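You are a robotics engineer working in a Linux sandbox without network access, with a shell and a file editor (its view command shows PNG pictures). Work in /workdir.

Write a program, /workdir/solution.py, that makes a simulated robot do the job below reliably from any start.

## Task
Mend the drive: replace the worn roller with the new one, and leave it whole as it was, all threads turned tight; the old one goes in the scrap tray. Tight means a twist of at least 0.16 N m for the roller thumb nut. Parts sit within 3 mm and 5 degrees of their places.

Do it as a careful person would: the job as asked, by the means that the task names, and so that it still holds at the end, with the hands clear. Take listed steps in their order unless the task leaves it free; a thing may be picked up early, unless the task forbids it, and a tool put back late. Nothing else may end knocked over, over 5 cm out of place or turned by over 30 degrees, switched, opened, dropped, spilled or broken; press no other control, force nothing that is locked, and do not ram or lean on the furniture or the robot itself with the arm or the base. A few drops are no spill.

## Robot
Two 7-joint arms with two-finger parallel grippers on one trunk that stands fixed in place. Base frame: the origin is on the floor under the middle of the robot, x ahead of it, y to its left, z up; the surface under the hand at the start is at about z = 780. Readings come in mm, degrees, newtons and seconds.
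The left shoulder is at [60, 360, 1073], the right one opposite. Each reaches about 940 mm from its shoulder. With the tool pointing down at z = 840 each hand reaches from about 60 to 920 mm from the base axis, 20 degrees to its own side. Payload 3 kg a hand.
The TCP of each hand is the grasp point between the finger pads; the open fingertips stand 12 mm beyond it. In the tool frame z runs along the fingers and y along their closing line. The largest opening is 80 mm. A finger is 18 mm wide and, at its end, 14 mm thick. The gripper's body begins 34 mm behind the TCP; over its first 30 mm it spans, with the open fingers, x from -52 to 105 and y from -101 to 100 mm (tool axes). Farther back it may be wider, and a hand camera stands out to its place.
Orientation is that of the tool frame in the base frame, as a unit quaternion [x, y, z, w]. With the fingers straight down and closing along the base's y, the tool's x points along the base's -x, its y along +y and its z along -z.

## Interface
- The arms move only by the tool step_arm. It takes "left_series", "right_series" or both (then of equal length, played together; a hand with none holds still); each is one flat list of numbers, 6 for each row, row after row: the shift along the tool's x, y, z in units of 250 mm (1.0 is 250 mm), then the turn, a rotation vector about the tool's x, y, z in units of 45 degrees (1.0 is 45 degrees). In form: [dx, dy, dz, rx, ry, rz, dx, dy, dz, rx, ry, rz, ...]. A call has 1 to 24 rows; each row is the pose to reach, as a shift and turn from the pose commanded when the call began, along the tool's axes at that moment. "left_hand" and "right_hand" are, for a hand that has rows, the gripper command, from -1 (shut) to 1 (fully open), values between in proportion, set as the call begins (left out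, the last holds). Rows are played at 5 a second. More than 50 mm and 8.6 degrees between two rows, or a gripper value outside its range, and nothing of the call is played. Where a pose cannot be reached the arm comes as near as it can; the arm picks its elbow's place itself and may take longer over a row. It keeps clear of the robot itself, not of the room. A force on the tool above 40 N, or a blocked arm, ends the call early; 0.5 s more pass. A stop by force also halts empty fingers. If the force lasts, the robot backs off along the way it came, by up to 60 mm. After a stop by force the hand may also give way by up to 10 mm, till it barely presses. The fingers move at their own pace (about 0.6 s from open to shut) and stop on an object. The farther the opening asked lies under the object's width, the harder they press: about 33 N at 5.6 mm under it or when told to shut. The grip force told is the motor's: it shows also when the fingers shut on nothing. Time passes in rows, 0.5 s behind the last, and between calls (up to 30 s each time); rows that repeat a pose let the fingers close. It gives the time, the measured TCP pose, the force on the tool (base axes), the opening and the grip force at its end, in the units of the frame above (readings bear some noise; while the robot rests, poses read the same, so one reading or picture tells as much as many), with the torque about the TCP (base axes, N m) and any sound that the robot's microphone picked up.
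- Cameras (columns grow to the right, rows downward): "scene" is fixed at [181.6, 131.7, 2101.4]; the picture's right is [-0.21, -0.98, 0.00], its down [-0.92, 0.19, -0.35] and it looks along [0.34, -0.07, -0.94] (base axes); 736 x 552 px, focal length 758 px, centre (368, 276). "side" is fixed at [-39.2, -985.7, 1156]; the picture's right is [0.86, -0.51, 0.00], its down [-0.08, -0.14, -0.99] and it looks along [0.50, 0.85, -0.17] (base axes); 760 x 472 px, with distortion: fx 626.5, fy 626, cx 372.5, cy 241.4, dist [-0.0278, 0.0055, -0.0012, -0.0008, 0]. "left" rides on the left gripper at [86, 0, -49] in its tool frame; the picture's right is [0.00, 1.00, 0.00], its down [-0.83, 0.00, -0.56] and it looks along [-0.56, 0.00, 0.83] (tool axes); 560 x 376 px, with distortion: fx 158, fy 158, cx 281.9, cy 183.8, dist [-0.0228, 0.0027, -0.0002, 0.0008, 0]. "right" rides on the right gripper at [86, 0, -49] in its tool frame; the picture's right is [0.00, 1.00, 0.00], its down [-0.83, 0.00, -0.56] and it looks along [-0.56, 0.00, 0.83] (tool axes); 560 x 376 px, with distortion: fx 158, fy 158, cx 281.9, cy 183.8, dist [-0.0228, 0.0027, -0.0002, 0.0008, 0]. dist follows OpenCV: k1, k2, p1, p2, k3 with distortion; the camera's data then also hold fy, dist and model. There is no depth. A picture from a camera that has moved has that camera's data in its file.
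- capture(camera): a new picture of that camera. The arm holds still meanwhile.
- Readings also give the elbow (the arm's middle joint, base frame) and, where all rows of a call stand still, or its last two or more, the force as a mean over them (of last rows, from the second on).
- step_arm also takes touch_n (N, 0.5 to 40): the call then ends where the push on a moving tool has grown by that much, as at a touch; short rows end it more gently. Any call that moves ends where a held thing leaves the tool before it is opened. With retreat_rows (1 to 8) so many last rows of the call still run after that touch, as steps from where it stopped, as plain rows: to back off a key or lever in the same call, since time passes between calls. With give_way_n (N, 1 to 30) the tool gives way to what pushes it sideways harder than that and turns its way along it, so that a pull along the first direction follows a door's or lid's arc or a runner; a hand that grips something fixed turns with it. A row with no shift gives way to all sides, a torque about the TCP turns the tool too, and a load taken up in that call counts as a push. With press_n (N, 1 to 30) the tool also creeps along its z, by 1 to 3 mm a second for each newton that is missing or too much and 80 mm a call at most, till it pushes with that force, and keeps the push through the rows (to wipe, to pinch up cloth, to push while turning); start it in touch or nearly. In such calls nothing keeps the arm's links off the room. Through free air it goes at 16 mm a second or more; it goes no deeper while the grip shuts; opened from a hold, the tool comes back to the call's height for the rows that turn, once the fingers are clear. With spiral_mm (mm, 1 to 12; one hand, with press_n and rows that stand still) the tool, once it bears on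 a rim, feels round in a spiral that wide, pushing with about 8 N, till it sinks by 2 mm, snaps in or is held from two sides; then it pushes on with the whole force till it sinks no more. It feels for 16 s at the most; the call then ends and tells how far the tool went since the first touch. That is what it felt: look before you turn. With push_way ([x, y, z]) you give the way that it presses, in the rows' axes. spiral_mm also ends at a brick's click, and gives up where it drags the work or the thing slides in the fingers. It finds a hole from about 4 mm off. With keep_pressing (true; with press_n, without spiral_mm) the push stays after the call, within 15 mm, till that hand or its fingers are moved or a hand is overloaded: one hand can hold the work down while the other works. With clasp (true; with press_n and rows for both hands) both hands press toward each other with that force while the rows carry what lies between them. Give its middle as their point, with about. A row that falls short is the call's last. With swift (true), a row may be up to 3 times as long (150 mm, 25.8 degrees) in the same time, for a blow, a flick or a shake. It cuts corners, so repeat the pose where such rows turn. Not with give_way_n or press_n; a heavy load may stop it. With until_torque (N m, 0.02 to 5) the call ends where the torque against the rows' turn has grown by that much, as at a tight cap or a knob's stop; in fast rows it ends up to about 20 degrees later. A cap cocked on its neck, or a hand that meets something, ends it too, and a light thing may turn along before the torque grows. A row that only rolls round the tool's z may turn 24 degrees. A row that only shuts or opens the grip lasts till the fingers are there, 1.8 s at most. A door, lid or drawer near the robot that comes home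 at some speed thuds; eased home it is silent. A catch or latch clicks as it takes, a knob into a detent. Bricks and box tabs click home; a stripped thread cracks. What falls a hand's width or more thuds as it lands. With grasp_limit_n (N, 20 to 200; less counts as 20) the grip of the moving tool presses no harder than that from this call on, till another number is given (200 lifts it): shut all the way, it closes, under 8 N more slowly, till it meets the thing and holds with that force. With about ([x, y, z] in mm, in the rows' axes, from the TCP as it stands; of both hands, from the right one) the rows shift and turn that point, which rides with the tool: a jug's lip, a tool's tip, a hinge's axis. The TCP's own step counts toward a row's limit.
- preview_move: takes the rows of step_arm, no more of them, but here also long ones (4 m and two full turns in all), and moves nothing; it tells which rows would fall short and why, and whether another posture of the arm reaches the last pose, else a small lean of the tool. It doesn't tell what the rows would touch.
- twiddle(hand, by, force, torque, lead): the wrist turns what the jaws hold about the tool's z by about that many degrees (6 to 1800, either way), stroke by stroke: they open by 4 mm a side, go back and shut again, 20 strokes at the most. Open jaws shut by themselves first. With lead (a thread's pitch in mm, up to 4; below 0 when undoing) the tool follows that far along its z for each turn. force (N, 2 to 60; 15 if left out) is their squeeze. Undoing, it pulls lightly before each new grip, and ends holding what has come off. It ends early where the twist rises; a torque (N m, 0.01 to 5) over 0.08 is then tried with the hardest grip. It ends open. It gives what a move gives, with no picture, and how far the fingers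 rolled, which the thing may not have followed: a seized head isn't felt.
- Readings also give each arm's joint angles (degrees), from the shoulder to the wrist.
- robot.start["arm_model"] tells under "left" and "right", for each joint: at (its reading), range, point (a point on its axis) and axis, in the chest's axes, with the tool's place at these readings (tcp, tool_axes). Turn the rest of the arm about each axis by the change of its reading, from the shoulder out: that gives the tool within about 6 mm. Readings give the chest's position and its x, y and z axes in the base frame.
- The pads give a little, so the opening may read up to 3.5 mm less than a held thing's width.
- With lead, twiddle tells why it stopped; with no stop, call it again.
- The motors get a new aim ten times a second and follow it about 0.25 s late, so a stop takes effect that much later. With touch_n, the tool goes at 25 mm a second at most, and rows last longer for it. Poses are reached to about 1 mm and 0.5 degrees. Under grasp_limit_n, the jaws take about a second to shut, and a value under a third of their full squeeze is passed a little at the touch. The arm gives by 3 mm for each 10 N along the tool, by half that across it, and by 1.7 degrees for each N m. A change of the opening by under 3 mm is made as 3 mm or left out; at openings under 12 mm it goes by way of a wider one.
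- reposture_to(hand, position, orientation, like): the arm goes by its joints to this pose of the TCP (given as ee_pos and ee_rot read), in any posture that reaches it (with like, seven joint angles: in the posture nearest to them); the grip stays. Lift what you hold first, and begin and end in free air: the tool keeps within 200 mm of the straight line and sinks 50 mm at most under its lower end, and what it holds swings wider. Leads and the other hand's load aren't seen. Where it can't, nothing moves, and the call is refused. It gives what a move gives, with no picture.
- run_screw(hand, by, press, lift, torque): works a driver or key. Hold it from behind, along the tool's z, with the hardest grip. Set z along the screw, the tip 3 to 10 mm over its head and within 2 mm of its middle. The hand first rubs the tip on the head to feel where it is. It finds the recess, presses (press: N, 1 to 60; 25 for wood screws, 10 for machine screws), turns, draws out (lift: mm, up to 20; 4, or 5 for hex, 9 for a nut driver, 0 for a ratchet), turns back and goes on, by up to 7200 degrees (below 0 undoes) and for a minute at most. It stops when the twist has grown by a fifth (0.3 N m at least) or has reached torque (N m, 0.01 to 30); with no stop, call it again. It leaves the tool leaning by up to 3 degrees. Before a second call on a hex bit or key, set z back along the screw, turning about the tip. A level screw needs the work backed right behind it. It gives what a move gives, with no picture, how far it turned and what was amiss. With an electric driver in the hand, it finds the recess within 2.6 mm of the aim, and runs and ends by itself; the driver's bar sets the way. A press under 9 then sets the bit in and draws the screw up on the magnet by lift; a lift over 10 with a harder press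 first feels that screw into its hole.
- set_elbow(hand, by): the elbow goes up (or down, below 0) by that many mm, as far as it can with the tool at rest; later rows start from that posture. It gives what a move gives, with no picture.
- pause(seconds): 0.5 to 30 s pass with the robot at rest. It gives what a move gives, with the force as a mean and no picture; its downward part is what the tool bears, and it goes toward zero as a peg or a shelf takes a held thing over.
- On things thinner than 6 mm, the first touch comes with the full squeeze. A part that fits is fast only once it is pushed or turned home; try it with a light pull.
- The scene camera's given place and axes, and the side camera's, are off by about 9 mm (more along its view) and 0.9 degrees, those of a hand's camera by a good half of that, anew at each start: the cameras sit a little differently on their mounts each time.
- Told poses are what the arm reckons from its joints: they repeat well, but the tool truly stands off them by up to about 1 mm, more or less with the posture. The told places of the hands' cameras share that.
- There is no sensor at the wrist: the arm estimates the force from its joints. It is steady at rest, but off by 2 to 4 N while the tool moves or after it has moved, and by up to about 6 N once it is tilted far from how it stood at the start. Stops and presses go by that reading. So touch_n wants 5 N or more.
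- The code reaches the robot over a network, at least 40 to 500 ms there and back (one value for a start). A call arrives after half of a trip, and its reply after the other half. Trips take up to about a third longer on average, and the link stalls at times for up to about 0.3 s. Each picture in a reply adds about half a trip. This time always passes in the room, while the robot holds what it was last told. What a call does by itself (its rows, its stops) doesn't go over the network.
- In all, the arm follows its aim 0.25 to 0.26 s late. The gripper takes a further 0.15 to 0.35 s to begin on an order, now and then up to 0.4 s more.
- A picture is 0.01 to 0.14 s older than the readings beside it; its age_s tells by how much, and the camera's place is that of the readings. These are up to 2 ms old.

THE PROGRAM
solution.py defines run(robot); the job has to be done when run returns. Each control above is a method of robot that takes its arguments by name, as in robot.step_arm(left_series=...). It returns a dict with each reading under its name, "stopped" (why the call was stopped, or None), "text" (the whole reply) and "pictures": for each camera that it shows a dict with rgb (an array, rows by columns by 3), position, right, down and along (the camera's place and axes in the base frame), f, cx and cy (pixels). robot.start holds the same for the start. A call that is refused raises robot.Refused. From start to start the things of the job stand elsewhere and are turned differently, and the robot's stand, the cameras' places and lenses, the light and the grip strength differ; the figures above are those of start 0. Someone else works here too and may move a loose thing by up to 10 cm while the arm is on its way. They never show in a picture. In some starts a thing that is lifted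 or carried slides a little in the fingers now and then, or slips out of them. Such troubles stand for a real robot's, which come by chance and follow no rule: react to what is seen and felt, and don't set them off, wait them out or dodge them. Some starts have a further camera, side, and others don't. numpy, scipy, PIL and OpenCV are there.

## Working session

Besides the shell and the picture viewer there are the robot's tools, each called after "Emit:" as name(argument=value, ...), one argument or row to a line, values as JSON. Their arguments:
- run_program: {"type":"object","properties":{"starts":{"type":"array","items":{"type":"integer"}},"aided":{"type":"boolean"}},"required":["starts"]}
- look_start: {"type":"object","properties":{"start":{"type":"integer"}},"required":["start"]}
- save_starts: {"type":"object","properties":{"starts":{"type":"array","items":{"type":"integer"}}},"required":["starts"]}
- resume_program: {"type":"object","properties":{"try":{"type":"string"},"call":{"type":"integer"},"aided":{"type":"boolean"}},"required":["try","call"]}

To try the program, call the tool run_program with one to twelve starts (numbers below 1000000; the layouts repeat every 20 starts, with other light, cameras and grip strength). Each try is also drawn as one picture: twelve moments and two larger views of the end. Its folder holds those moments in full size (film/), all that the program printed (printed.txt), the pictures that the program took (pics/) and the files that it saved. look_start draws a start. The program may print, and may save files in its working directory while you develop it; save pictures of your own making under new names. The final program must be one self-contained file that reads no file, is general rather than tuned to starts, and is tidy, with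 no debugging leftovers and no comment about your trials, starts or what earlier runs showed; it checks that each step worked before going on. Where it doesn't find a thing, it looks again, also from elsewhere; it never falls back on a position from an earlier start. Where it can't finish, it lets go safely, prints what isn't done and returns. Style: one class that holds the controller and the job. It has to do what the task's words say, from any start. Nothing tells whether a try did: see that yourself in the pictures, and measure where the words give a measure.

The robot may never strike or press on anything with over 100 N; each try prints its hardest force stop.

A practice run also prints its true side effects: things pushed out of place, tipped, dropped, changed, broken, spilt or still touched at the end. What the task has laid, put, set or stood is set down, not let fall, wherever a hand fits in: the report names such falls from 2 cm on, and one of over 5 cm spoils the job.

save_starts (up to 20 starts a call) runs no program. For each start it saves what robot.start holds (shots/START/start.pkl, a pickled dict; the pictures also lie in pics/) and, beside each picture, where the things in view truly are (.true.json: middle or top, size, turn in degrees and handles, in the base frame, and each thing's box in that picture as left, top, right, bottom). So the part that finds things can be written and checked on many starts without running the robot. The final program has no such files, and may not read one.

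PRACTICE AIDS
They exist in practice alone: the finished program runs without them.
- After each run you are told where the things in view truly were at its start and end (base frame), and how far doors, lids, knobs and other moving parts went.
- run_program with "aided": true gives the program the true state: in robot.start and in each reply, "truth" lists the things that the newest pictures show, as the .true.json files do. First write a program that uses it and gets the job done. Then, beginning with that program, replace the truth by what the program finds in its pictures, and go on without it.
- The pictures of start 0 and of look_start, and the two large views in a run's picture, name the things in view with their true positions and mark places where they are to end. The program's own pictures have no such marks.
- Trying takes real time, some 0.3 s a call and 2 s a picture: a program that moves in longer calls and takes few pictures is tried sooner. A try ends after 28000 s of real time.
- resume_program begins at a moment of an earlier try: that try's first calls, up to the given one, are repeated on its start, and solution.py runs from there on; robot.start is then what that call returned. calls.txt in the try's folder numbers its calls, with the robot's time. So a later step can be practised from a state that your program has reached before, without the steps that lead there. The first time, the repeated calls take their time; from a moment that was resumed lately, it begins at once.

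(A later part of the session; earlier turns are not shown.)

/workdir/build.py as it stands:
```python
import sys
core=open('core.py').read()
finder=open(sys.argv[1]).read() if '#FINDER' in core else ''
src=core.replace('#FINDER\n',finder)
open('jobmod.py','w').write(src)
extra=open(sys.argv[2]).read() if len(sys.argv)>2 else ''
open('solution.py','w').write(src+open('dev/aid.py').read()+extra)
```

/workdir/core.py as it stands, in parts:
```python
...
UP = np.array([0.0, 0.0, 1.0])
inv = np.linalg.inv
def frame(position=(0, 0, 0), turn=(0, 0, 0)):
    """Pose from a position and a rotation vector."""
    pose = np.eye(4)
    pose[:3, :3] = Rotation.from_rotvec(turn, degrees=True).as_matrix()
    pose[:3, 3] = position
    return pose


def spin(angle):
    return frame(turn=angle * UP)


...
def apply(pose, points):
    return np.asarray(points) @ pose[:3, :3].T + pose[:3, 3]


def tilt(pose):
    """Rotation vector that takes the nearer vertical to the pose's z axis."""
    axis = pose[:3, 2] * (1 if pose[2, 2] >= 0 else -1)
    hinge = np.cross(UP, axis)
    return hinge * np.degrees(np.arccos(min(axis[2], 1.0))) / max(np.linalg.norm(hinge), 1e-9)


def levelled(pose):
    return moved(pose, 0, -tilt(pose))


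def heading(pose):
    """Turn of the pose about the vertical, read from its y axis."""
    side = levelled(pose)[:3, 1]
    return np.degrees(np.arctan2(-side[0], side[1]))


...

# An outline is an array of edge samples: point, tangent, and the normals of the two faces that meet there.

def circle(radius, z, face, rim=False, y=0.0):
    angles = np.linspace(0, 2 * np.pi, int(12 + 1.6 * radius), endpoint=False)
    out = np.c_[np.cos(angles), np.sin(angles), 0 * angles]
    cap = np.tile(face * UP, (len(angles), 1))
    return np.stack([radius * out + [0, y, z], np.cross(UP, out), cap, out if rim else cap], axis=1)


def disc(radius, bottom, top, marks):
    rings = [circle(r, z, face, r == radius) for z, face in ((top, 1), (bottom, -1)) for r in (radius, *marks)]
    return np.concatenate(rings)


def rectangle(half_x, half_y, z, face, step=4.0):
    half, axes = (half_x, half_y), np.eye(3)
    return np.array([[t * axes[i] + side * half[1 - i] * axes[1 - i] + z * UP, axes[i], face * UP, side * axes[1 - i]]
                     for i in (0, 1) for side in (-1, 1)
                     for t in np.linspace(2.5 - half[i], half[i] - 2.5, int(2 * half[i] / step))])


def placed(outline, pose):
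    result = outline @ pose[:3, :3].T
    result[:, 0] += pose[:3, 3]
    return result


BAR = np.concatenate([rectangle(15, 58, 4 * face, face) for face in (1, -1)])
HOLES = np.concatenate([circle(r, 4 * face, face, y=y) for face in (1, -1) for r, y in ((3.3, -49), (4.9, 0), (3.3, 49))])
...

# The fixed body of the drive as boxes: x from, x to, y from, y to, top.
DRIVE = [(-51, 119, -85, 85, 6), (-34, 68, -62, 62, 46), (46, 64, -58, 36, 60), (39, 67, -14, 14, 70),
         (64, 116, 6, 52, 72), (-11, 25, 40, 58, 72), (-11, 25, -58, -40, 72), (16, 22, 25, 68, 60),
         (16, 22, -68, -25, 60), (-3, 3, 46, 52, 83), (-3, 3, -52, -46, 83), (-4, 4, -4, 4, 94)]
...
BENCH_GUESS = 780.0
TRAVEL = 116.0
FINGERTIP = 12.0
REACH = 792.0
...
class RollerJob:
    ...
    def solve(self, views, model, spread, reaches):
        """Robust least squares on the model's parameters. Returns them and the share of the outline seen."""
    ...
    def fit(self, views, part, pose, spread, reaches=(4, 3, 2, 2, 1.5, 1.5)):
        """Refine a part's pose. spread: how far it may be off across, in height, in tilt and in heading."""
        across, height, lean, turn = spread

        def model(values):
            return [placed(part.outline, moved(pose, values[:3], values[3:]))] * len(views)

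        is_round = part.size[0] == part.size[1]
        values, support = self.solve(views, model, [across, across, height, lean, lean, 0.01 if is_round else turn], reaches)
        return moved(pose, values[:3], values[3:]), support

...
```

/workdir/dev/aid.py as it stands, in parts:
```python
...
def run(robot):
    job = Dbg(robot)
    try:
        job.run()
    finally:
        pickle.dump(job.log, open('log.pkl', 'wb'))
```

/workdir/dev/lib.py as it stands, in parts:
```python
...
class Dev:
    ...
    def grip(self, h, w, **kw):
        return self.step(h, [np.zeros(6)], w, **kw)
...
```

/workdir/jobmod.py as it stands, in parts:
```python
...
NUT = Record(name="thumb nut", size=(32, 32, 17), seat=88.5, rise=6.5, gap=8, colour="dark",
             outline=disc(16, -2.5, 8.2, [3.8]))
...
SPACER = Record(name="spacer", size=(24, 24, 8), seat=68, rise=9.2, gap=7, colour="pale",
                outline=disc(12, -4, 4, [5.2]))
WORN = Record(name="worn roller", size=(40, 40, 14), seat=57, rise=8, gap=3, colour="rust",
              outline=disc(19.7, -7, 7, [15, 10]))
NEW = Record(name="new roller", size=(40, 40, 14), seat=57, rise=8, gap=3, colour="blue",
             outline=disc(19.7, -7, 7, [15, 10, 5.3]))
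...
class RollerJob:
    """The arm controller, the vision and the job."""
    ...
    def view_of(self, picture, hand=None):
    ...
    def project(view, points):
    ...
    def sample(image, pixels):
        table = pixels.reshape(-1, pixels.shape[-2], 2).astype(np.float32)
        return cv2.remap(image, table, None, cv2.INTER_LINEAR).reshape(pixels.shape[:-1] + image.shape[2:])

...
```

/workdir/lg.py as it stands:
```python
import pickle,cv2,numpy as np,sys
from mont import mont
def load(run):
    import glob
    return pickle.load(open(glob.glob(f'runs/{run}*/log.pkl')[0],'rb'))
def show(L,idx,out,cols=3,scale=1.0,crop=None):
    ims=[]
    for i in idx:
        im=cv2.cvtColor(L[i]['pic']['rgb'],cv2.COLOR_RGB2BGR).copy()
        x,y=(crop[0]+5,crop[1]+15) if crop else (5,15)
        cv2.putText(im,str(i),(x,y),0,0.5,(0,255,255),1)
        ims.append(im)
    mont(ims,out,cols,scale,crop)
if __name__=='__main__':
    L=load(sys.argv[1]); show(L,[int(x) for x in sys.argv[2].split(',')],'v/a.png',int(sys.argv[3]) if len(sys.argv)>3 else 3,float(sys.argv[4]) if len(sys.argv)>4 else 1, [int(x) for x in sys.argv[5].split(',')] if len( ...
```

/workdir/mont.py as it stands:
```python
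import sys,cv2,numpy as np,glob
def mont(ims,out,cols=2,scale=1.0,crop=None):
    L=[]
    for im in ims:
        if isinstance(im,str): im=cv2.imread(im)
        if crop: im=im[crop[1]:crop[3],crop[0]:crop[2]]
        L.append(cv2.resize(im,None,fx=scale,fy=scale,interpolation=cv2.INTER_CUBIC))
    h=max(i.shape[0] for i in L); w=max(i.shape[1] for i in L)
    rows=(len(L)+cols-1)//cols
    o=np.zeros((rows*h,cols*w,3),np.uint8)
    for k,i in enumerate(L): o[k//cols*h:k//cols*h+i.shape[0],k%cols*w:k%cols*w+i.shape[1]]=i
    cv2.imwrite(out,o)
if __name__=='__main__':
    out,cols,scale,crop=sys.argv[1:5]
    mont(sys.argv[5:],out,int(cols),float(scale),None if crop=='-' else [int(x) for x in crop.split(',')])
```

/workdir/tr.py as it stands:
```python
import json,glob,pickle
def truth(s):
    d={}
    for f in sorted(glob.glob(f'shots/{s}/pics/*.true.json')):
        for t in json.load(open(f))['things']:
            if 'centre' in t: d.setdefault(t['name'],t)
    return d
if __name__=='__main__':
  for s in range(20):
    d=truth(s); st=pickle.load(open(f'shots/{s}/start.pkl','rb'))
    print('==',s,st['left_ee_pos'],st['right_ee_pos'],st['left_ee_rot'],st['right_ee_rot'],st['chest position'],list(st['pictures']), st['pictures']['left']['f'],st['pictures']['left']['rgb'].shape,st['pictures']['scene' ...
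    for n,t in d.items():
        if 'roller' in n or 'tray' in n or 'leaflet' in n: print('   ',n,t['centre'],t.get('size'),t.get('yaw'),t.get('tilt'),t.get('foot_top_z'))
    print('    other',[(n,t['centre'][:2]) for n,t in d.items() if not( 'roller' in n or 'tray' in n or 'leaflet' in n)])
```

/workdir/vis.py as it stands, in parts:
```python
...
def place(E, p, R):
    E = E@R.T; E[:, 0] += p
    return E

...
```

```bash
cd /workdir && cat > t3.py <<'EOF'
import pickle,numpy as np,cv2
from jobmod import *
import lg
L=lg.load('010')
class R: pass
def job_for(e):
    r=R(); r.start=e['state']; j=RollerJob(r); j.mount=e['mount']; j.drive=e['drive']; j.hand=e['hand']; j.where=dict(e['where']); return j
TN = {'thumb nut': 'roller thumb nut', 'keeper': 'roller keeper', 'spacer': 'roller spacer'}
def ring(j,v,c,r,z):
    a=np.linspace(0,6.28,24); P=np.c_[c[0]+r*np.cos(a),c[1]+r*np.sin(a),0*a+z]
    return np.median(j.sample(v.rgb,j.project(v,P)),0).round().astype(int)
for i in (17,18,31,32,35,36,41,42,43,44,55,56):
    e=L[i]; j=job_for(e); v=j.view_of(e['pic'],e['hand'])
    part={17:NUT,18:NUT,31:SPACER,32:SPACER,35:WORN,36:WORN,41:WORN,42:WORN,43:NEW,44:NEW,55:NEW,56:NEW}[i]
    c=e['truth'][TN.get(part.name,part.name)]['centre']
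    print(i,part.name,' '.join('%d:%s'%(r,','.join(map(str,ring(j,v,c,r,c[2]+part.size[2]/2)))) for r in (0,3,6,8,10,12,14,16,18,22,26)))
EOF
python t3.py
python - <<'EOF'
import pickle,numpy as np,cv2,sys
sys.path.insert(0,'/workdir')
from jobmod import *
from tr import truth
class R: pass
for s in range(20):
    st=pickle.load(open(f'shots/{s}/start.pkl','rb')); r=R(); r.start=st; j=RollerJob(r); d=truth(s)
    out=[]
    for h in ('right','left'):
        v=j.view_of(st['pictures'][h],h); im=v.rgb
        px=im[v.open>0].reshape(-1,3); ch=px/(px.sum(1,keepdims=True)+1)
        g=px[(px[:,1]>1.15*px[:,0])&(px[:,1]>1.1*px[:,2])]
        y=px[(px[:,0]>1.8*px[:,2])&(px[:,1]>1.6*px[:,2])&(px[:,0]>100)]
        rd=px[(px[:,0]>2*px[:,1])&(px[:,0]>60)]
        out.append('g%s y%s r%s w%s'%tuple(np.median(a,0).astype(int) for a in (g,y,rd,im[-12:-4,100:460].reshape(-1,3))))
    print(s,' | '.join(out))
EOF
```

```text
17 thumb nut 0:16,14,7 3:18,16,14 6:46,43,45 8:47,45,46 10:48,46,48 12:49,46,48 14:46,47,47 16:43,60,52 18:52,88,67 22:52,102,73 26:57,110,79
18 thumb nut 0:1,2,1 3:6,8,4 6:48,46,47 8:50,47,49 10:49,47,49 12:49,47,49 14:48,47,48 16:49,72,57 18:53,101,73 22:56,111,78 26:61,120,84
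31 spacer 0:32,48,36 3:68,75,65 6:195,188,182 8:221,213,209 10:217,212,206 12:165,176,164 14:79,114,90 16:56,106,77 18:54,111,78 22:59,119,85 26:62,123,87
32 spacer 0:21,42,30 3:25,43,31 6:186,181,177 8:216,209,205 10:215,208,204 12:143,157,143 14:52,100,71 16:47,106,73 18:50,112,76 22:54,118,80 26:57,119,82
35 worn roller 0:50,35,31 3:49,35,29 6:61,46,38 8:82,62,52 10:79,62,57 12:63,57,62 14:66,58,61 16:86,65,57 18:89,65,54 22:57,47,43 26:48,45,47
36 worn roller 0:64,61,58 3:72,72,70 6:54,47,40 8:73,55,45 10:74,56,48 12:54,51,55 14:57,52,58 16:80,59,50 18:82,59,49 22:42,41,44 26:46,44,48
41 worn roller 0:24,19,18 3:23,17,15 6:70,52,43 8:97,72,61 10:90,70,64 12:73,63,66 14:75,64,65 16:91,70,62 18:98,68,57 22:94,40,35 26:105,36,35
42 worn roller 0:5,2,2 3:4,2,1 6:72,55,47 8:98,72,59 10:95,72,63 12:71,64,69 14:72,64,69 16:95,71,62 18:99,70,57 22:99,35,34 26:112,38,37
43 new roller 0:12,21,15 3:13,20,16 6:96,96,97 8:123,121,128 10:108,114,148 12:74,94,163 14:76,95,159 16:106,114,142 18:121,124,127 22:57,98,73 26:51,107,76
44 new roller 0:6,12,9 3:5,11,7 6:81,81,82 8:103,102,103 10:95,100,126 12:65,91,170 14:66,91,168 16:95,100,130 18:99,101,102 22:47,97,69 26:55,109,77
55 new roller 0:78,82,101 3:58,61,81 6:107,109,119 8:145,145,156 10:135,137,166 12:83,97,157 14:97,106,150 16:137,137,156 18:174,171,178 22:69,67,70 26:51,49,52
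56 new roller 0:57,56,55 3:79,78,77 6:60,64,60 8:74,77,74 10:78,79,86 12:46,69,135 14:45,70,134 16:82,86,103 18:91,89,90 22:45,43,46 26:47,47,50
0 g[ 56 116  80] y[161 129  41] r[111  33  29] w[170 165 165] | g[ 51 120  83] y[161 140  45] r[111  40  39] w[133 140 146]
1 g[ 64 125  80] y[165 137  46] r[126  38  29] w[219 213 199] | g[ 60 118  78] y[122  98  53] r[107  42  34] w[155 158 147]
2 g[ 47 102  70] y[140 124  46] r[96 30 26] w[157 165 169] | g[ 49 104  68] y[142 124  49] r[98 39 33] w[183 190 189]
3 g[ 75 149 102] y[188 163  55] r[131  44  37] w[154 166 165] | g[ 72 130  85] y[149 107  57] r[133  52  42] w[228 210 198]
4 g[ 62 134  91] y[178 156  58] r[130  45  39] w[195 203 196] | g[ 62 127  84] y[140 112  56] r[126  53  47] w[222 215 204]
5 g[ 60 126  90] y[157 134  48] r[115  42  39] w[159 163 167] | g[ 51 107  74] y[112  91  48] r[105  42  39] w[157 159 157]
6 g[ 75 149  97] y[180 152  48] r[136  43  34] w[222 223 216] | g[ 62 137  89] y[139 112  62] r[125  51  44] w[161 169 165]
7 g[ 54 111  71] y[152 123  31] r[105  26  18] w[197 195 187] | g[43 89 56] y[137 112  39] r[96 25 19] w[185 186 182]
8 g[46 97 65] y[128 109  31] r[81 21 17] w[157 159 156] | g[ 50 104  69] y[126 107  48] r[85 27 21] w[224 223 214]
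9 g[ 68 122  84] y[166 138  56] r[118  44  37] w[253 253 249] | g[ 71 127  87] y[143 116  51] r[122  46  38] w[231 230 221]
10 g[ 46 100  67] y[140 119  36] r[94 28 24] w[130 137 129] | g[ 48 102  65] y[146 122  50] r[103  39  32] w[193 191 178]
11 g[ 52 109  73] y[144 122  35] r[100  30  25] w[190 195 195] | g[ 50 110  74] y[158 136  50] r[105  39  35] w[180 181 182]
12 g[ 51 105  67] y[149 124  35] r[95 26 20] w[191 189 172] | g[ 59 110  70] y[163 135  56] r[112  41  32] w[213 201 179]
13 g[ 63 128  80] y[153 127  50] r[127  37  28] w[175 175 167] | g[ 71 146  90] y[160 130  55] r[155  59  49] w[210 200 189]
14 g[ 55 112  75] y[160 134  51] r[106  31  27] w[222 219 213] | g[33 78 51] y[125 106  42] r[77 27 24] w[157 157 152]
15 g[ 58 120  84] y[154 134  51] r[100  36  33] w[143 151 150] | g[ 52 115  78] y[164 142  52] r[101  41  38] w[116 124 114]
16 g[ 60 139 105] y[185 160  50] r[129  42  41] w[160 172 181] | g[ 49 123  92] y[142 130  52] r[117  51  56] w[106 121 126]
17 g[ 46 103  72] y[138 119  40] r[92 25 21] w[206 213 219] | g[48 98 68] y[112  87  50] r[95 35 30] w[203 204 205]
18 g[ 60 119  77] y[152 125  49] r[122  42  35] w[152 147 140] | g[ 77 137  90] y[142 113  46] r[131  54  45] w[213 203 193]
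19 g[ 54 108  70] y[148 124  45] r[108  35  28] w[137 133 128] | g[ 63 123  80] y[144 118  57] r[130  50  41] w[127 124 110]
```

```bash
cd /workdir && cat dev/e6.py dev/e7.py | head -60; ls runs; for r in runs/008* runs/009*; do echo $r; cut -c1-200 $r/printed.txt | tail -45; done; ls runs/010_start0
```

```text
def run(robot):
    d = Dev(robot); h='right'
    c = np.array(d.truth['roller thumb nut']['centre'])
    d.move('left', [500, 400, 1100])
    d.move(h, [c[0], c[1], 920], down(0), grip=46)
    d.move(h, [c[0], c[1], 875], down(0)); d.move(h, [c[0], c[1], 875], down(0))
    d.grip(h, 0, grasp_limit_n=200); d.show('gripped')
    def turn(a, n):
        for i in range(n):
            r = np.r_[0, 0, 0, 0, 0, a/45]
            d.step(h, [r, r, r, r])
            R = d.pose(h)[1]; yaw = (R*down(0).inv()).as_rotvec(degrees=True)[2]
            if i % 2 == 1: d.snap(h)
            print(a, 'yaw %.1f' % yaw, 'Mz', d.s['right_moment'][2], d.truth['roller thumb nut']['yaw'] if i % 2 else '', d.s['stopped'], [l for l in d.s['text'].split('\n') if 'sound' in l or 'crack' in l])
    turn(-4, 10); turn(4, 12); turn(6, 20)
def run(robot):
    d = Dev(robot); h='right'
    c = np.array([701., -50, 0]); P = lambda x, y, z: c+[x, y, z]
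    def fine(p, R):
        for i in range(3):
            d.move(h, p, R)
            e = d.pose(h)[0]-p
            if np.abs(e[:2]).max() < .4: break
    def held(): return d.s['right_grip_width'] > 20 and d.s['right_grip_force'] > 10
    def trial(name, z0, ztop, yaw, w, offs):
        d.move(h, P(0, 0, 905), down(yaw), grip=w); d.move(h, P(0, 0, z0+10), down(yaw)); fine(P(0, 0, z0), down(yaw))
        d.grip(h, 0, grasp_limit_n=200); p0, R0 = d.pose(h); print(name, 'gripped', p0-c, d.s['right_force'])
        for dx, dy, da in offs:
            d.move(h, [*d.pose(h)[0][:2], ztop+5], mm=10)
            if not held(): print('lost'); return
            fine([p0[0]+dx, p0[1]+dy, ztop+5], down(yaw+da)); a = d.pose(h)[0]-p0
            d.step(h, [np.r_[0, 0, k*3/250, 0, 0, 0] for k in range(1, int((ztop+5-z0)/3)+3)], touch_n=8)
            print('  off', a[:2].round(1), da, '->', (d.pose(h)[0]-p0).round(1), d.s['right_force'], (d.s['stopped'] or '')[30:70])
        d.move(h, [*d.pose(h)[0][:2], ztop+5], mm=10); fine([p0[0], p0[1], ztop+5], down(yaw))
        d.move(h, [p0[0], p0[1], z0-3], touch_n=8, mm=3); d.snap(h); d.tr(name)
    offs = [(s*k, 0, 0) for k in (1, 1.7, 2.4, 3.2) for s in (1, -1)]+[(0, s*k, 0) for k in (1.5, 2.5) for s in (1, -1)]
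    trial('spacer', 857, 887, 0, 40, offs)
    d.grip(h, 40); d.move(h, P(0, 0, 905))
    d.snap(h); t = d.truth['roller keeper']; p = np.array(t['centre'])+[0, 0, 9]; yaw = t['yaw'] % 180
    d.move(h, [p[0], p[1], 905], down(yaw), grip=46); d.move(h, p+[0, 0, 10]); fine(p, down(yaw)); d.grip(h, 0); d.move(h, [p[0], p[1], 905])
    d.move(h, P(0, 0, 905), down(90)); fine(P(0, 0, 893), down(90)); d.move(h, P(0, 0, 858), down(90), touch_n=8, mm=3); d.show('keeper'); d.grip(h, 46)
    trial('keeper', 865, 887, 90, 46, offs+[(0, 0, 1), (0, 0, -2), (0, 0, 3)])
    d.grip(h, 46); d.move(h, P(0, 0, 905))
    d.snap(h); t = d.truth['roller thumb nut']; p = np.array(t['centre'])+[0, 0, 7]; yaw = 0
    d.move(h, [p[0], p[1], 905], down(yaw), grip=50); d.move(h, p+[0, 0, 20]); fine(p, down(yaw)); d.grip(h, 0); d.move(h, [p[0], p[1], 905])
    d.move(h, P(0, 0, 905), down(0)); fine(P(0, 0, 896), down(0)); d.move(h, P(0, 0, 875), down(0), touch_n=8, mm=3); d.show('nut'); d.grip(h, 46)
    trial('nut', 883, 890, 0, 46, offs)
002_start1
003_start1
004_start1
005_start1
006_start1
007_start1
008_start2
009_start1
010_start0
runs/008_start2
gripped t 8.7 pos [601.0, -100.8, 874.8] rot [-0.002, 1.0, -0.002, -0.002] F [0.1, -0.6, -0.4] M [-0.27, -0.22, -0.02] w 31.2 38.9 stop  j7 31.1
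-4 yaw 3.3 Mz -0.23  None []
-4 yaw 7.5 Mz -0.26 -83.0 None []
-4 yaw 11.5 Mz -0.18  None []
-4 yaw 15.7 Mz -0.12 -75.0 None []
-4 yaw 19.7 Mz -0.08  None []
-4 yaw 23.9 Mz -0.01 -66.0 None []
-4 yaw 27.8 Mz -0.04  None []
-4 yaw 31.9 Mz 0.0 -58.0 None []
-4 yaw 35.9 Mz 0.05  None []
-4 yaw 39.9 Mz -0.07 -50.0 None []
4 yaw 36.3 Mz -0.02  None []
4 yaw 32.2 Mz -0.04 -58.0 None []
4 yaw 28.2 Mz -0.12  None []
4 yaw 24.4 Mz -0.01 -66.0 None []
4 yaw 20.2 Mz 0.21  None []
4 yaw 16.4 Mz 0.16 -74.0 None []
4 yaw 12.5 Mz 0.18  None []
4 yaw 8.8 Mz 0.26 -81.0 None []
4 yaw 4.7 Mz 0.2  None []
4 yaw 0.6 Mz 0.21 -89.0 None []
4 yaw -3.6 Mz 0.18  None []
4 yaw -7.7 Mz 0.12 -90.0 None []
6 yaw -13.1 Mz 0.2  None []
6 yaw -19.3 Mz 0.37 -90.0 None []
6 yaw -25.2 Mz 0.26  None []
6 yaw -31.3 Mz 0.22 -90.0 None []
6 yaw -36.8 Mz 0.55  None []
6 yaw -42.9 Mz 0.38 -90.0 None []
6 yaw -49.3 Mz 0.23  None []
6 yaw -55.4 Mz 0.25 -90.0 None []
6 yaw -60.8 Mz 0.52  None []
6 yaw -67.2 Mz 0.39 -90.0 None []
6 yaw -73.5 Mz 0.31  None []
6 yaw -79.0 Mz 0.53 -90.0 None []
6 yaw -85.1 Mz 0.43  None []
6 yaw -91.5 Mz 0.19 -90.0 None []
6 yaw -97.7 Mz -0.04  None []
6 yaw -103.2 Mz 0.25 -90.0 None []
6 yaw -109.1 Mz 0.35  None []
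6 yaw -115.5 Mz 0.16 -90.0 None []
6 yaw -121.4 Mz 0.11  None []
6 yaw -127.1 Mz 0.32 -90.0 None []
runs/009_start1
  off [-0.1  0.4] 0 -> [-0.1  0.7 -0.1] [-1.1, -2.0, 6.3] 
  off [ 1.  -0.3] 0 -> [ 1.3  0.1 27.4] [-1.2, -0.2, -0.9]  the force on the tool changed by as muc
  off [-1.3  0.2] 0 -> [-0.8  0.3 -0.1] [0.9, -1.5, 5.4] 
  off [2.6 0. ] 0 -> [ 2.8 -0.1 28.6] [0.0, -1.0, 0.4]  the force on the tool changed by as muc
  off [-2.5 -0.1] 0 -> [-1.   0.2  0. ] [5.2, -0.4, 3.2] 
  off [3.2 0.2] 0 -> [ 3.1  0.4 29.2] [-0.9, 0.1, -0.2]  the force on the tool changed by as muc
  off [-2.8 -0.2] 0 -> [-2.1  0.2 13.2] [1.0, 0.2, -0.6] : the force on the tool changed by as mu
  off [0.  2.2] 0 -> [-0.1  1.6 13.4] [0.0, 0.2, -2.3] : the force on the tool changed by as mu
  off [-0.2 -0.3] 0 -> [-0.3 -0.2  0. ] [1.0, -0.1, -1.1] : the force on the tool changed by as mu
  off [-0.3  2.9] 0 -> [-0.1  1.9 27.3] [0.7, 0.7, 0.1]  the force on the tool changed by as muc
  off [-0.8 -1.9] 0 -> [-0.6 -1.5 13.7] [0.7, 2.4, 0.1] : the force on the tool changed by as mu
       [('roller spacer', [701.0, -50.0, 848.0], -110.0, 0)]
keeper t 389.8 pos [701.2, -50.1, 865.1] rot [0.708, -0.706, 0.001, 0.0] F [-1.3, -0.1, -0.1] M [-0.24, -0.12, -0.13] w 29.2 43.2 stop stopped in row 12 (right hand): the force on the tool changed by 
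keeper gripped [-2.000e-01 -4.000e-01  8.639e+02] [-0.3, 1.4, -0.5]
  off [0.7 0.8] 0 -> [0.7 0.5 0.3] [-0.8, -1.0, -0.8] : the force on the tool changed by as mu
  off [-0.7  0.2] 0 -> [0.2 0.4 0.2] [0.2, -1.4, 0.1] : the force on the tool changed by as mu
  off [ 1.5 -0.2] 0 -> [ 1.9 -0.3 10.9] [0.6, -0.1, -0.3]  the force on the tool changed by as muc
  off [-1.6 -0.3] 0 -> [-0.5  0.1 -0.1] [2.4, 1.1, 6.1] 
  off [2.4 0.4] 0 -> [ 1.9  0.5 20.2] [-0.6, -1.0, -0.2]  the force on the tool changed by as muc
  off [-2.8  0.4] 0 -> [-1.4  0.7 10.7] [0.6, -1.6, 1.1]  the force on the tool changed by as muc
  off [ 3.5 -0.1] 0 -> [ 4.1  0.1 21. ] [0.6, -2.0, -0.5]  the force on the tool changed by as muc
  off [-3.4 -0.2] 0 -> [-3.2  0.3 20.8] [0.6, 0.4, -0.7]  the force on the tool changed by as muc
  off [0.2 1.7] 0 -> [ 0.4  1.1 -0.3] [-1.3, -1.5, -0.4] : the force on the tool changed by as mu
  off [ 0.4 -1.2] 0 -> [ 0.4 -0.4 -0.4] [-0.9, 1.0, 5.7] 
  off [-0.1  2.3] 0 -> [ 0.1  2.1 10.6] [-0.2, -1.0, 0.4]  the force on the tool changed by as muc
  off [-0.7 -2.9] 0 -> [ 0.3 -2.6 20.6] [-1.3, -1.1, -1.5]  the force on the tool changed by as muc
  off [0.2 0.3] 1 -> [ 0.5  0.6 -0.2] [-1.1, -0.9, 1.0] : the force on the tool changed by as mu
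  off [ 0.2 -0.3] -2 -> [-0.1 -0.2 10.3] [0.7, -0.2, -0.8]  the force on the tool changed by as muc
  off [-0.2  0. ] 3 -> [ 0.2 -0.2 10.6] [0.5, -1.4, 0.2]  the force on the tool changed by as muc
       [('roller keeper', [701.0, -51.0, 856.0], -90.0, 0)]
nut t 490.5 pos [700.9, -49.7, 891.0] rot [0.001, 1.0, 0.0, 0.004] F [-1.7, -0.7, -0.1] M [-0.1, -0.02, -0.07] w 30.5 42.8 stop stopped in row 4 (right hand): the force on the tool changed by as much 
nut gripped [2.000e-01 2.000e-01 8.825e+02] [-0.5, -0.7, 0.4]
  off [1.1 0.2] 0 -> [0.7 0.3 3.7] [0.1, -1.0, -0.1]  the force on the tool changed by as muc
  off [-0.7  0.2] 0 -> [-0.3  0.   0.2] [0.3, 0.0, 0.5]  the force on the tool changed by as muc
  off [ 1.5 -0.1] 0 -> [ 1.4 -0.1  4.8] [-1.5, 0.6, 0.6]  the force on the tool changed by as muc
  off [-2.2  0. ] 0 -> [-0.7 -0.1  0.2] [4.0, -0.7, 0.8]  the force on the tool changed by as muc
  off [2.5 0.4] 0 -> [2.6 0.9 5.2] [0.8, -1.3, 0.1]  the force on the tool changed by as muc
  off [-2.6  0. ] 0 -> [-0.9  0.1  0.2] [3.7, -1.0, -1.3]  the force on the tool changed by as muc
  off [3.2 0.6] 0 -> [ 2.6 -0.3  5.3] [0.4, -0.2, 0.2]  the force on the tool changed by as muc
  off [-2.8  0.4] 0 -> [-1.3  0.   0.2] [3.9, 0.4, -1.0]  the force on the tool changed by as muc
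  off [-0.2  1.3] 0 -> [-0.3  1.6  5. ] [-0.2, -0.9, -1.5]  the force on the tool changed by as muc
  off [ 0.2 -1.4] 0 -> [ 0.  -0.8  5. ] [1.9, 0.3, -1.8]  the force on the tool changed by as muc
  off [-0.1  2.3] 0 -> [-0.3  2.9  5.3] [0.6, -0.8, -0.4]  the force on the tool changed by as muc
  off [ 0.2 -2.3] 0 -> [ 0.3 -2.5  5.1] [-0.2, 1.0, 0.4]  the force on the tool changed by as muc
       [('roller thumb nut', [702.0, -50.0, 880.0], -103.0, 0)]
calls.txt
film
film.png
log.pkl
pics
printed.txt
solution.py
```

```bash
cd /workdir && cp core.py dev/core_v1.py && python - <<'EOF'
s=open('core.py').read()

def sub(a,b,count=1):
    global s
    assert s.count(a)>=1,a
    s=s.replace(a,b,count)
def between(a,b,new):
    global s
    i=s.index(a); j=s.index(b,i) if b else len(s)
    s=s[:i]+new+s[j:]

sub('''# An outline is an array''','''def lean_of(pose):
    return np.linalg.norm(tilt(pose))


def ramp(values, zero, one):
    return np.clip((values - zero) / (one - zero), 0, 1)


def mesh(xs, ys):
    return np.stack(np.meshgrid(xs, ys, [0.0], indexing="ij"), axis=-1)[:, :, 0]


# An outline is an array''')

between('BAR = np.concatenate','# The fixed body','''def is_round(part):
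    return part.size[0] == part.size[1]


def stencil(part, step, angle=0.0):
    """A square grid in a part's plane, with weights that sum to 1 on its coloured band and to -1 just outside."""
    half = np.array(part.size[:2]) / 2
    count = int((np.linalg.norm(half) + 8) / step)
    grid = mesh(*[step * np.arange(-count, count + 1)] * 2)
    local = apply(spin(-angle), grid)[..., :2]
    depth = half[0] - np.linalg.norm(local, axis=-1) if is_round(part) else (half - np.abs(local)).min(axis=-1)
    inside = (depth >= part.band[0]) & (depth <= part.band[1])
    outside = (depth < part.band[0] - 2) & (depth > part.band[0] - 7)
    return grid, inside / inside.sum() - outside / outside.sum()


BAR = np.concatenate([rectangle(15, 58, 4 * face, face) for face in (1, -1)])
HOLES = np.concatenate([circle(r, 4 * face, face, y=y) for face in (1, -1) for r, y in ((3.3, -49), (4.9, 0), (3.3, 49))])

# size: across the jaws, along the keeper, high. seat: height of the middle over the bench when fitted.
# rise: the TCP's height over the middle in a grip. gap: room between open jaw and part on the drive.
# band: how far inside its contour the part's face shows its colour.
NUT = Record(name="thumb nut", size=(32, 32, 17), seat=88.5, rise=6.5, gap=8, colour="dark", band=(1, 12),
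             outline=disc(16, -2.5, 8.2, [3.8]))
KEEPER = Record(name="keeper", size=(30, 116, 8), seat=76, rise=9.2, gap=7, colour="yellow", band=(1, 10),
                outline=np.concatenate([BAR, HOLES]))
SPACER = Record(name="spacer", size=(24, 24, 8), seat=68, rise=9.2, gap=7, colour="pale", band=(1, 6),
                outline=disc(12, -4, 4, [5.2]))
WORN = Record(name="worn roller", size=(40, 40, 14), seat=57, rise=8, gap=3, colour="rust", band=(1, 4.5),
              outline=disc(19.7, -7, 7, [15, 10]))
NEW = Record(name="new roller", size=(40, 40, 14), seat=57, rise=8, gap=3, colour="blue", band=(5.5, 9.5),
             outline=disc(19.7, -7, 7, [15, 10, 5.3]))
TRAY = Record(name="scrap tray", size=(100, 110, 26), colour="red", band=(1, 25), outline=rectangle(50, 55, 13, 1, 6))
PARTS = (NUT, KEEPER, SPACER, WORN, NEW, TRAY)

''')
sub('''        is_round = part.size[0] == part.size[1]
        values, support = self.solve(views, model, [across, across, height, lean, lean, 0.01 if is_round else turn], reaches)''',
'''        turn = 0.01 if is_round(part) else turn
        values, support = self.solve(views, model, [across, across, height, lean, lean, turn], reaches)''')

sub('#FINDER\n','''    # Finding things

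    def colour_map(self, view, name):
        """How well each pixel in sight has one of the named colours, from 0 to 1."""
        if not view.maps:
            r, g, b = np.moveaxis(np.log(view.rgb + 6), -1, 0)
            green = ramp(g - np.maximum(r, b), 0.06, 0.18)
            level = np.log(view.rgb.mean(axis=2) + 6)
            light = level - np.median(level[green > 0.9] if (green > 0.9).any() else level)
            grey = (1 - green) * ramp(np.abs(r - b), 0.36, 0.2)
            warm = ramp(r - g, 0.65, 0.5)
            maps = {"bench": green,
                    "yellow": ramp(g - b, 0.35, 0.6) * ramp(r - g, -0.12, 0) * warm,
                    "blue": ramp(b - np.maximum(r, g), 0.12, 0.32),
                    "red": ramp(r - g, 0.45, 0.7),
                    "rust": ramp(r - b, 0.14, 0.32) * ramp(r - g, 0.02, 0.14) * ramp(g - b, 0.6, 0.4) * warm,
                    "pale": grey * ramp(light, 0.15, 0.6),
                    "dark": grey * ramp(light, 0.8, -0.3)}
            view.maps = {key: (image * view.open).astype(np.float32) for key, image in maps.items()}
        return view.maps[name]

    def scan(self, views, part, grid, levels):
        """Level poses on a grid at which the part's colour fills its shape, the best first.

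        levels: heights of the part's middle, each with the cells where it can be at that height.
        """
        step = np.linalg.norm(grid[1, 0] - grid[0, 0])
        angles = [0] if is_round(part) else range(-90, 90, 6)
        kernels = [stencil(part, step, angle)[1].astype(np.float32) for angle in angles]
        best, found = np.zeros(grid.shape[:2]), np.zeros((*grid.shape[:2], 2))
        for z, allowed in levels:
            pixels = [self.project(view, grid + (z + part.size[2] / 2) * UP) for view in views]
            colour = sum(self.sample(self.colour_map(view, part.colour), at) for view, at in zip(views, pixels))
            sight = sum(self.sample(view.open, at) for view, at in zip(views, pixels))
            colour /= np.maximum(0.7 * sight + 0.3 * len(views), 1)
            for angle, kernel in zip(angles, kernels):
                response = cv2.filter2D(colour, -1, kernel, borderType=cv2.BORDER_CONSTANT) * allowed
                found[response > best] = z, angle
                best = np.maximum(best, response)
        poses = []
        while len(poses) < 4 and best.max() > 0.1:
            index = np.unravel_index(np.argmax(best), best.shape)
            poses.append(frame(grid[index] + found[index][0] * UP, found[index][1] * UP))
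            best[np.linalg.norm(grid - grid[index], axis=-1) < 0.6 * part.size[0]] = 0
        return poses

    def floor(self, points):
        """Height of the drive's body or the bench under points, leaving out the shaft."""
        x, y, _ = np.moveaxis(apply(inv(self.drive), points), -1, 0)
        tops = [top * ((x > x0) & (x < x1) & (y > y0) & (y < y1)) for x0, x1, y0, y1, top in DRIVE[:-1]]
        return self.bench + np.max(tops, axis=0)

    def search(self, views, part, place, span, step):
        """Likely poses of a part round a place, at the heights where it can rest there."""
        grid = mesh(place[0] + np.arange(-span[0], span[0], step), place[1] + np.arange(-span[1], span[1], step))
        if part is TRAY:
            return self.scan(views, part, grid, [(self.bench + part.size[2] / 2, True)])
        floor = self.floor(grid).astype(np.float32)
        highest = cv2.dilate(floor, np.ones((int(part.size[1] / step),) * 2, np.uint8)) + 26
        lowest = cv2.erode(floor, np.ones((3, 3), np.uint8)) + part.size[2] / 2 - 4
        in_zone = apply(inv(self.drive), grid)[..., 0] < BACK
        levels = [(z, in_zone & (z > lowest) & (z < highest)) for z in self.bench + part.size[2] / 2 + np.arange(0, 100, 5)]
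        return self.scan(views, part, grid, [level for level in levels if level[1].any()])

    def shows_colour(self, views, part, pose):
        """How well the part's colour fills its face at this pose, and ends at its contour."""
        grid, weights = stencil(part, 2)
        sums = np.zeros((2, 2))
        for view in views:
            face = np.sign((view.pose[:3, 3] - pose[:3, 3]) @ pose[:3, 2])
            pixels = self.project(view, apply(pose, grid + face * part.size[2] / 2 * UP))
            seen = np.array([self.sample(image, pixels) for image in (self.colour_map(view, part.colour), view.open)])
            sums += [(seen * np.maximum(sign * weights, 0)).sum(axis=(1, 2)) for sign in (1, -1)]
        inside, outside = sums[:, 0] / np.maximum(sums[:, 1], 0.6)
        return inside * (1 - 0.4 * outside)

    def measure(self, views, part, guess, reaches=(5, 4, 3, 2, 2, 1.5, 1.5)):
        """Fit a part from a guess. Returns the pose and the evidence for it, from 0 to 1."""
        pose, support = self.fit(views, part, guess, (4, 4, 15, 5), reaches)
        if lean_of(pose) < 8:
            level, level_support = self.fit(views, part, levelled(pose), (3, 3, 0.01, 3), (2, 2, 1.5, 1.5))
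            if level_support > 0.92 * support:
                pose, support = frame(level[:3, 3], heading(level) * UP), level_support
        is_sunk = pose[2, 3] < self.floor(pose[:3, 3] + mesh([-2, 2], [-2, 2])).min() + part.size[2] / 2 - 5
        return pose, 0.0 if is_sunk else support * np.sqrt(self.shows_colour(views, part, pose))

''')
open('core.py','w').write(s)
EOF
python - <<'EOF'
s=open('/workdir/core.py').read()
s=s.replace("TRAVEL = 116.0\n","TRAVEL = 122.0\nBACK = 225.0\n")
open('/workdir/core.py','w').write(s)
open('/workdir/build.py','w').write('''import sys
src=open('core.py').read()
open('jobmod.py','w').write(src)
if '\\ndef run(robot)' in src: src=src[:src.index('\\ndef run(robot)')]
extra=open(sys.argv[1]).read() if len(sys.argv)>1 else ''
open('solution.py','w').write(src+'\\n'+open('dev/aid.py').read()+extra)
''')
EOF
cd /workdir && python build.py && cat > off.py <<'EOF'
import pickle,numpy as np,cv2,time,sys
from jobmod import *
import lg
class R: pass
TN = {'thumb nut': 'roller thumb nut', 'keeper': 'roller keeper', 'spacer': 'roller spacer'}
BY={p.name:p for p in PARTS}
def job_for(e):
    r=R(); r.start=e['state']; j=RollerJob(r); j.mount=e['mount']; j.drive=e['drive']; j.hand=e['hand']; j.where=dict(e['where']); return j
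def views_for(L,idx):
    vs=[]
    for i in idx:
        e=L[i]; j=job_for(e); vs.append(j.view_of(e['pic'],e['hand']))
    return j,vs
def true(e,part): return e['truth'].get(TN.get(part.name,part.name))
def draw(j,v,part,pose,im,col=(0,255,255),k=1):
    o=placed(part.outline,pose); sight=v.pose[:3,3]-o[:,0]
    f=np.einsum("nkj,nj->nk",o[:,2:],sight).max(1)>0
    for p in j.project(v,o[f,0]): cv2.circle(im,(int(round((p[0]+.5)*k-.5)),int(round((p[1]+.5)*k-.5))),1,col,-1)
EOF
cat > t4.py <<'EOF'
from off import *
L=lg.load('010')
for i,e in enumerate(L):
    for n in e['notes']:
        if n[0]!='found': continue
        j,vs=views_for(L,[i-1,i]); place=n[2][:3,3]
        for part in PARTS:
            if part.name!=n[1] and i not in (13,27,36,56,77): continue
            t0=time.time(); c=j.search(vs,part,place,(110,160),2); t1=time.time()
            tc=np.array(true(e,part)['centre']); out=[]
            for g in c:
                p,ev=j.measure(vs,part,g); out.append('%s d%.0f/%.1f t%.0f e%.2f'%('*' if np.linalg.norm(p[:3,3]-tc)<2.5 else ' ',np.linalg.norm(g[:3,3]-tc),np.linalg.norm(p[:3,3]-tc),lean_of(p),ev))
            print(i,'>' if part.name==n[1] else ' ',part.name[:6],'%.1f %.1f'%(t1-t0,time.time()-t1),' |'.join(out))
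EOF
python t4.py
```

```text
13 > thumb  0.1 0.1   d56/55.2 t8 e0.15 |  d51/50.9 t9 e0.16 |  d104/102.8 t10 e0.17 |  d33/32.0 t11 e0.27
13   keeper 0.9 0.1   d9/8.5 t0 e0.27 |  d17/17.2 t10 e0.16 |  d26/26.2 t4 e0.15 |  d29/28.0 t3 e0.21
13   spacer 0.1 0.1   d99/98.6 t0 e0.11 |  d125/124.9 t28 e0.37 |  d89/90.8 t20 e0.21 |  d67/67.6 t9 e0.19
13   worn r 0.1 0.1   d39/38.7 t6 e0.09 |  d43/43.2 t0 e0.09 |  d77/77.9 t14 e0.10 |  d120/119.4 t9 e0.09
13   new ro 0.1 0.1 * d2/0.9 t0 e0.76 |  d71/70.1 t8 e0.09 |  d107/109.7 t0 e0.03 |  d23/23.2 t0 e0.07
13   scrap  0.1 0.1   d81/81.8 t5 e0.13 |  d40/40.7 t4 e0.32 |  d42/41.4 t4 e0.20 |  d213/212.3 t0 e0.05
18 > thumb  0.1 0.1 * d2/1.1 t0 e0.91 |  d151/150.1 t0 e0.14 |  d163/164.6 t10 e0.20 |  d154/154.9 t11 e0.17
20 > keeper 1.1 0.1 * d4/1.1 t0 e0.84 |  d17/7.1 t0 e0.57 |  d20/19.2 t15 e0.40 |  d35/29.2 t0 e0.32
25 > keeper 1.1 0.1 * d7/1.1 t0 e0.91 |  d19/17.6 t0 e0.38 |  d19/17.7 t0 e0.38 |  d38/40.7 t0 e0.31
27   thumb  0.1 0.1   d259/258.2 t7 e0.20 |  d239/238.7 t9 e0.22 |  d204/203.6 t11 e0.22 |  d208/208.1 t0 e0.22
27   keeper 0.9 0.1   d130/129.6 t0 e0.14 |  d127/126.2 t5 e0.00 |  d152/153.3 t0 e0.11 |  d151/152.9 t0 e0.12
27 > spacer 0.1 0.1 * d3/0.2 t0 e0.70 |  d71/71.5 t16 e0.34 |  d78/74.2 t0 e0.26 |  d77/77.5 t10 e0.25
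27   worn r 0.1 0.1 * d1/0.3 t0 e0.51 |  d33/33.9 t0 e0.12 |  d35/35.3 t17 e0.11 |  d95/92.1 t0 e0.14
27   new ro 0.1 0.1 * d1/0.7 t0 e0.75 |  d76/73.2 t9 e0.09 |  d112/111.4 t4 e0.03 |  d27/27.3 t13 e0.10
27   scrap  0.1 0.1   d81/82.6 t4 e0.16 |  d40/41.1 t3 e0.31 |  d43/42.0 t4 e0.19 |  d202/201.0 t6 e0.00
32 > spacer 0.1 0.1 * d1/1.0 t0 e0.95 |  d176/178.3 t0 e0.21 |  d130/128.7 t0 e0.03 |  d25/27.6 t0 e0.11
34 > scrap  0.1 0.1   d2/3.8 t0 e0.81 |  d60/59.2 t0 e0.13 |  d60/59.1 t3 e0.13 |  d58/59.2 t12 e0.16
36   thumb  0.1 0.1   d258/258.0 t10 e0.18 |  d261/261.9 t12 e0.19 |  d197/195.7 t0 e0.13 |  d239/238.9 t0 e0.23
36   keeper 0.8 0.1   d132/131.7 t0 e0.14 |  d128/125.1 t0 e0.00 |  d156/162.8 t7 e0.14 |  d155/157.8 t7 e0.13
36   spacer 0.1 0.1   d227/227.3 t16 e0.33 |  d270/269.4 t0 e0.24 |  d144/142.4 t10 e0.25 |  d234/233.1 t0 e0.32
36 > worn r 0.1 0.1 * d1/0.3 t0 e0.54 |  d89/87.8 t0 e0.13 |  d33/34.3 t8 e0.13 |  d35/35.5 t0 e0.10
36   new ro 0.1 0.1 * d2/0.8 t0 e0.75 |  d73/70.1 t0 e0.08 |  d111/108.9 t0 e0.05 |  d24/25.2 t0 e0.07
36   scrap  0.1 0.1   d81/82.3 t0 e0.16 |  d40/41.1 t3 e0.33 |  d43/41.5 t4 e0.19 |  d203/201.3 t5 e0.00
40 > scrap  0.1 0.1 * d3/0.7 t0 e0.87 |  d61/59.9 t0 e0.14 |  d60/59.9 t1 e0.15 |  d58/60.6 t6 e0.17
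42 > worn r 0.1 0.1 * d2/0.5 t0 e0.67 |  d131/133.9 t7 e0.12 |  d125/125.5 t0 e0.11 |  d62/60.0 t0 e0.07
44 > new ro 0.1 0.1 * d1/0.8 t0 e0.86 |  d24/24.2 t0 e0.06 |  d24/24.5 t0 e0.05
50 > new ro 0.1 0.1 * d1/1.0 t0 e0.86 |  d23/23.8 t0 e0.06 |  d24/24.6 t0 e0.05
56   thumb  0.1 0.1   d258/258.9 t0 e0.19 |  d205/205.7 t0 e0.21 |  d283/281.9 t8 e0.22 |  d238/237.0 t0 e0.25
56   keeper 0.8 0.1   d132/131.5 t4 e0.17 |  d129/127.9 t7 e0.12 |  d155/158.6 t0 e0.11 |  d154/156.9 t7 e0.14
56   spacer 0.1 0.0   d226/227.9 t15 e0.34 |  d273/274.3 t16 e0.30 |  d235/234.9 t0 e0.31 |  d145/142.3 t12 e0.27
56   worn r 0.1 0.1   d45/46.2 t5 e0.11 |  d223/222.1 t11 e0.10 |  d172/170.8 t10 e0.09 |  d247/246.8 t7 e0.16
56 > new ro 0.1 0.0 * d1/0.7 t0 e0.65 |  d26/24.9 t11 e0.09 |  d24/25.0 t10 e0.09
56   scrap  0.1 0.1   d27/26.7 t3 e0.55 |  d87/87.0 t0 e0.14 |  d202/198.6 t8 e0.00 |  d90/91.7 t3 e0.07
58 > spacer 0.1 0.1 * d1/0.7 t0 e0.94 |  d176/175.5 t8 e0.23 |  d128/127.9 t0 e0.03 |  d25/28.1 t0 e0.12
64 > spacer 0.1 0.1 * d2/0.7 t0 e0.65 |  d71/72.4 t15 e0.33 |  d79/78.3 t0 e0.24 |  d113/109.5 t0 e0.31
69 > spacer 0.1 0.1 * d1/0.9 t0 e0.95 |  d166/166.2 t0 e0.21 |  d154/154.8 t0 e0.17 |  d133/128.4 t0 e0.05
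75 > spacer 0.1 0.1 * d2/0.4 t0 e0.64 |  d71/71.2 t15 e0.33 |  d73/72.9 t0 e0.25 |  d114/110.9 t0 e0.32
77   thumb  0.1 0.1   d228/228.5 t0 e0.07 |  d288/288.6 t10 e0.13 |  d207/205.2 t0 e0.07 |  d262/261.6 t0 e0.08
77 > keeper 0.8 0.1 * d7/0.9 t0 e0.91 |  d19/18.0 t0 e0.39 |  d22/11.7 t0 e0.46 |  d37/40.7 t0 e0.31
77   spacer 0.1 0.0   d106/106.3 t10 e0.11 |  d139/141.0 t23 e0.20 |  d149/150.2 t0 e0.12 |  d121/120.3 t4 e0.05
77   worn r 0.0 0.0   d202/202.6 t0 e0.07
77   new ro 0.0 0.0 
77   scrap  0.1 0.0 
80 > keeper 0.9 0.1 * d7/1.0 t0 e0.88 |  d19/19.3 t0 e0.36 |  d19/20.1 t0 e0.35 |  d37/40.7 t0 e0.30
86 > keeper 1.0 0.1 * d4/0.7 t0 e0.84 |  d17/11.5 t0 e0.55 |  d21/18.5 t13 e0.39 |  d34/27.7 t0 e0.36
88 > thumb  0.1 0.1 * d1/0.9 t0 e0.90 |  d163/164.4 t0 e0.24 |  d151/150.4 t0 e0.17 |  d154/155.6 t0 e0.15
94 > thumb  0.1 0.1   d56/54.5 t12 e0.15 |  d56/53.8 t14 e0.18 |  d33/33.6 t12 e0.24 |  d102/106.6 t17 e0.00
```

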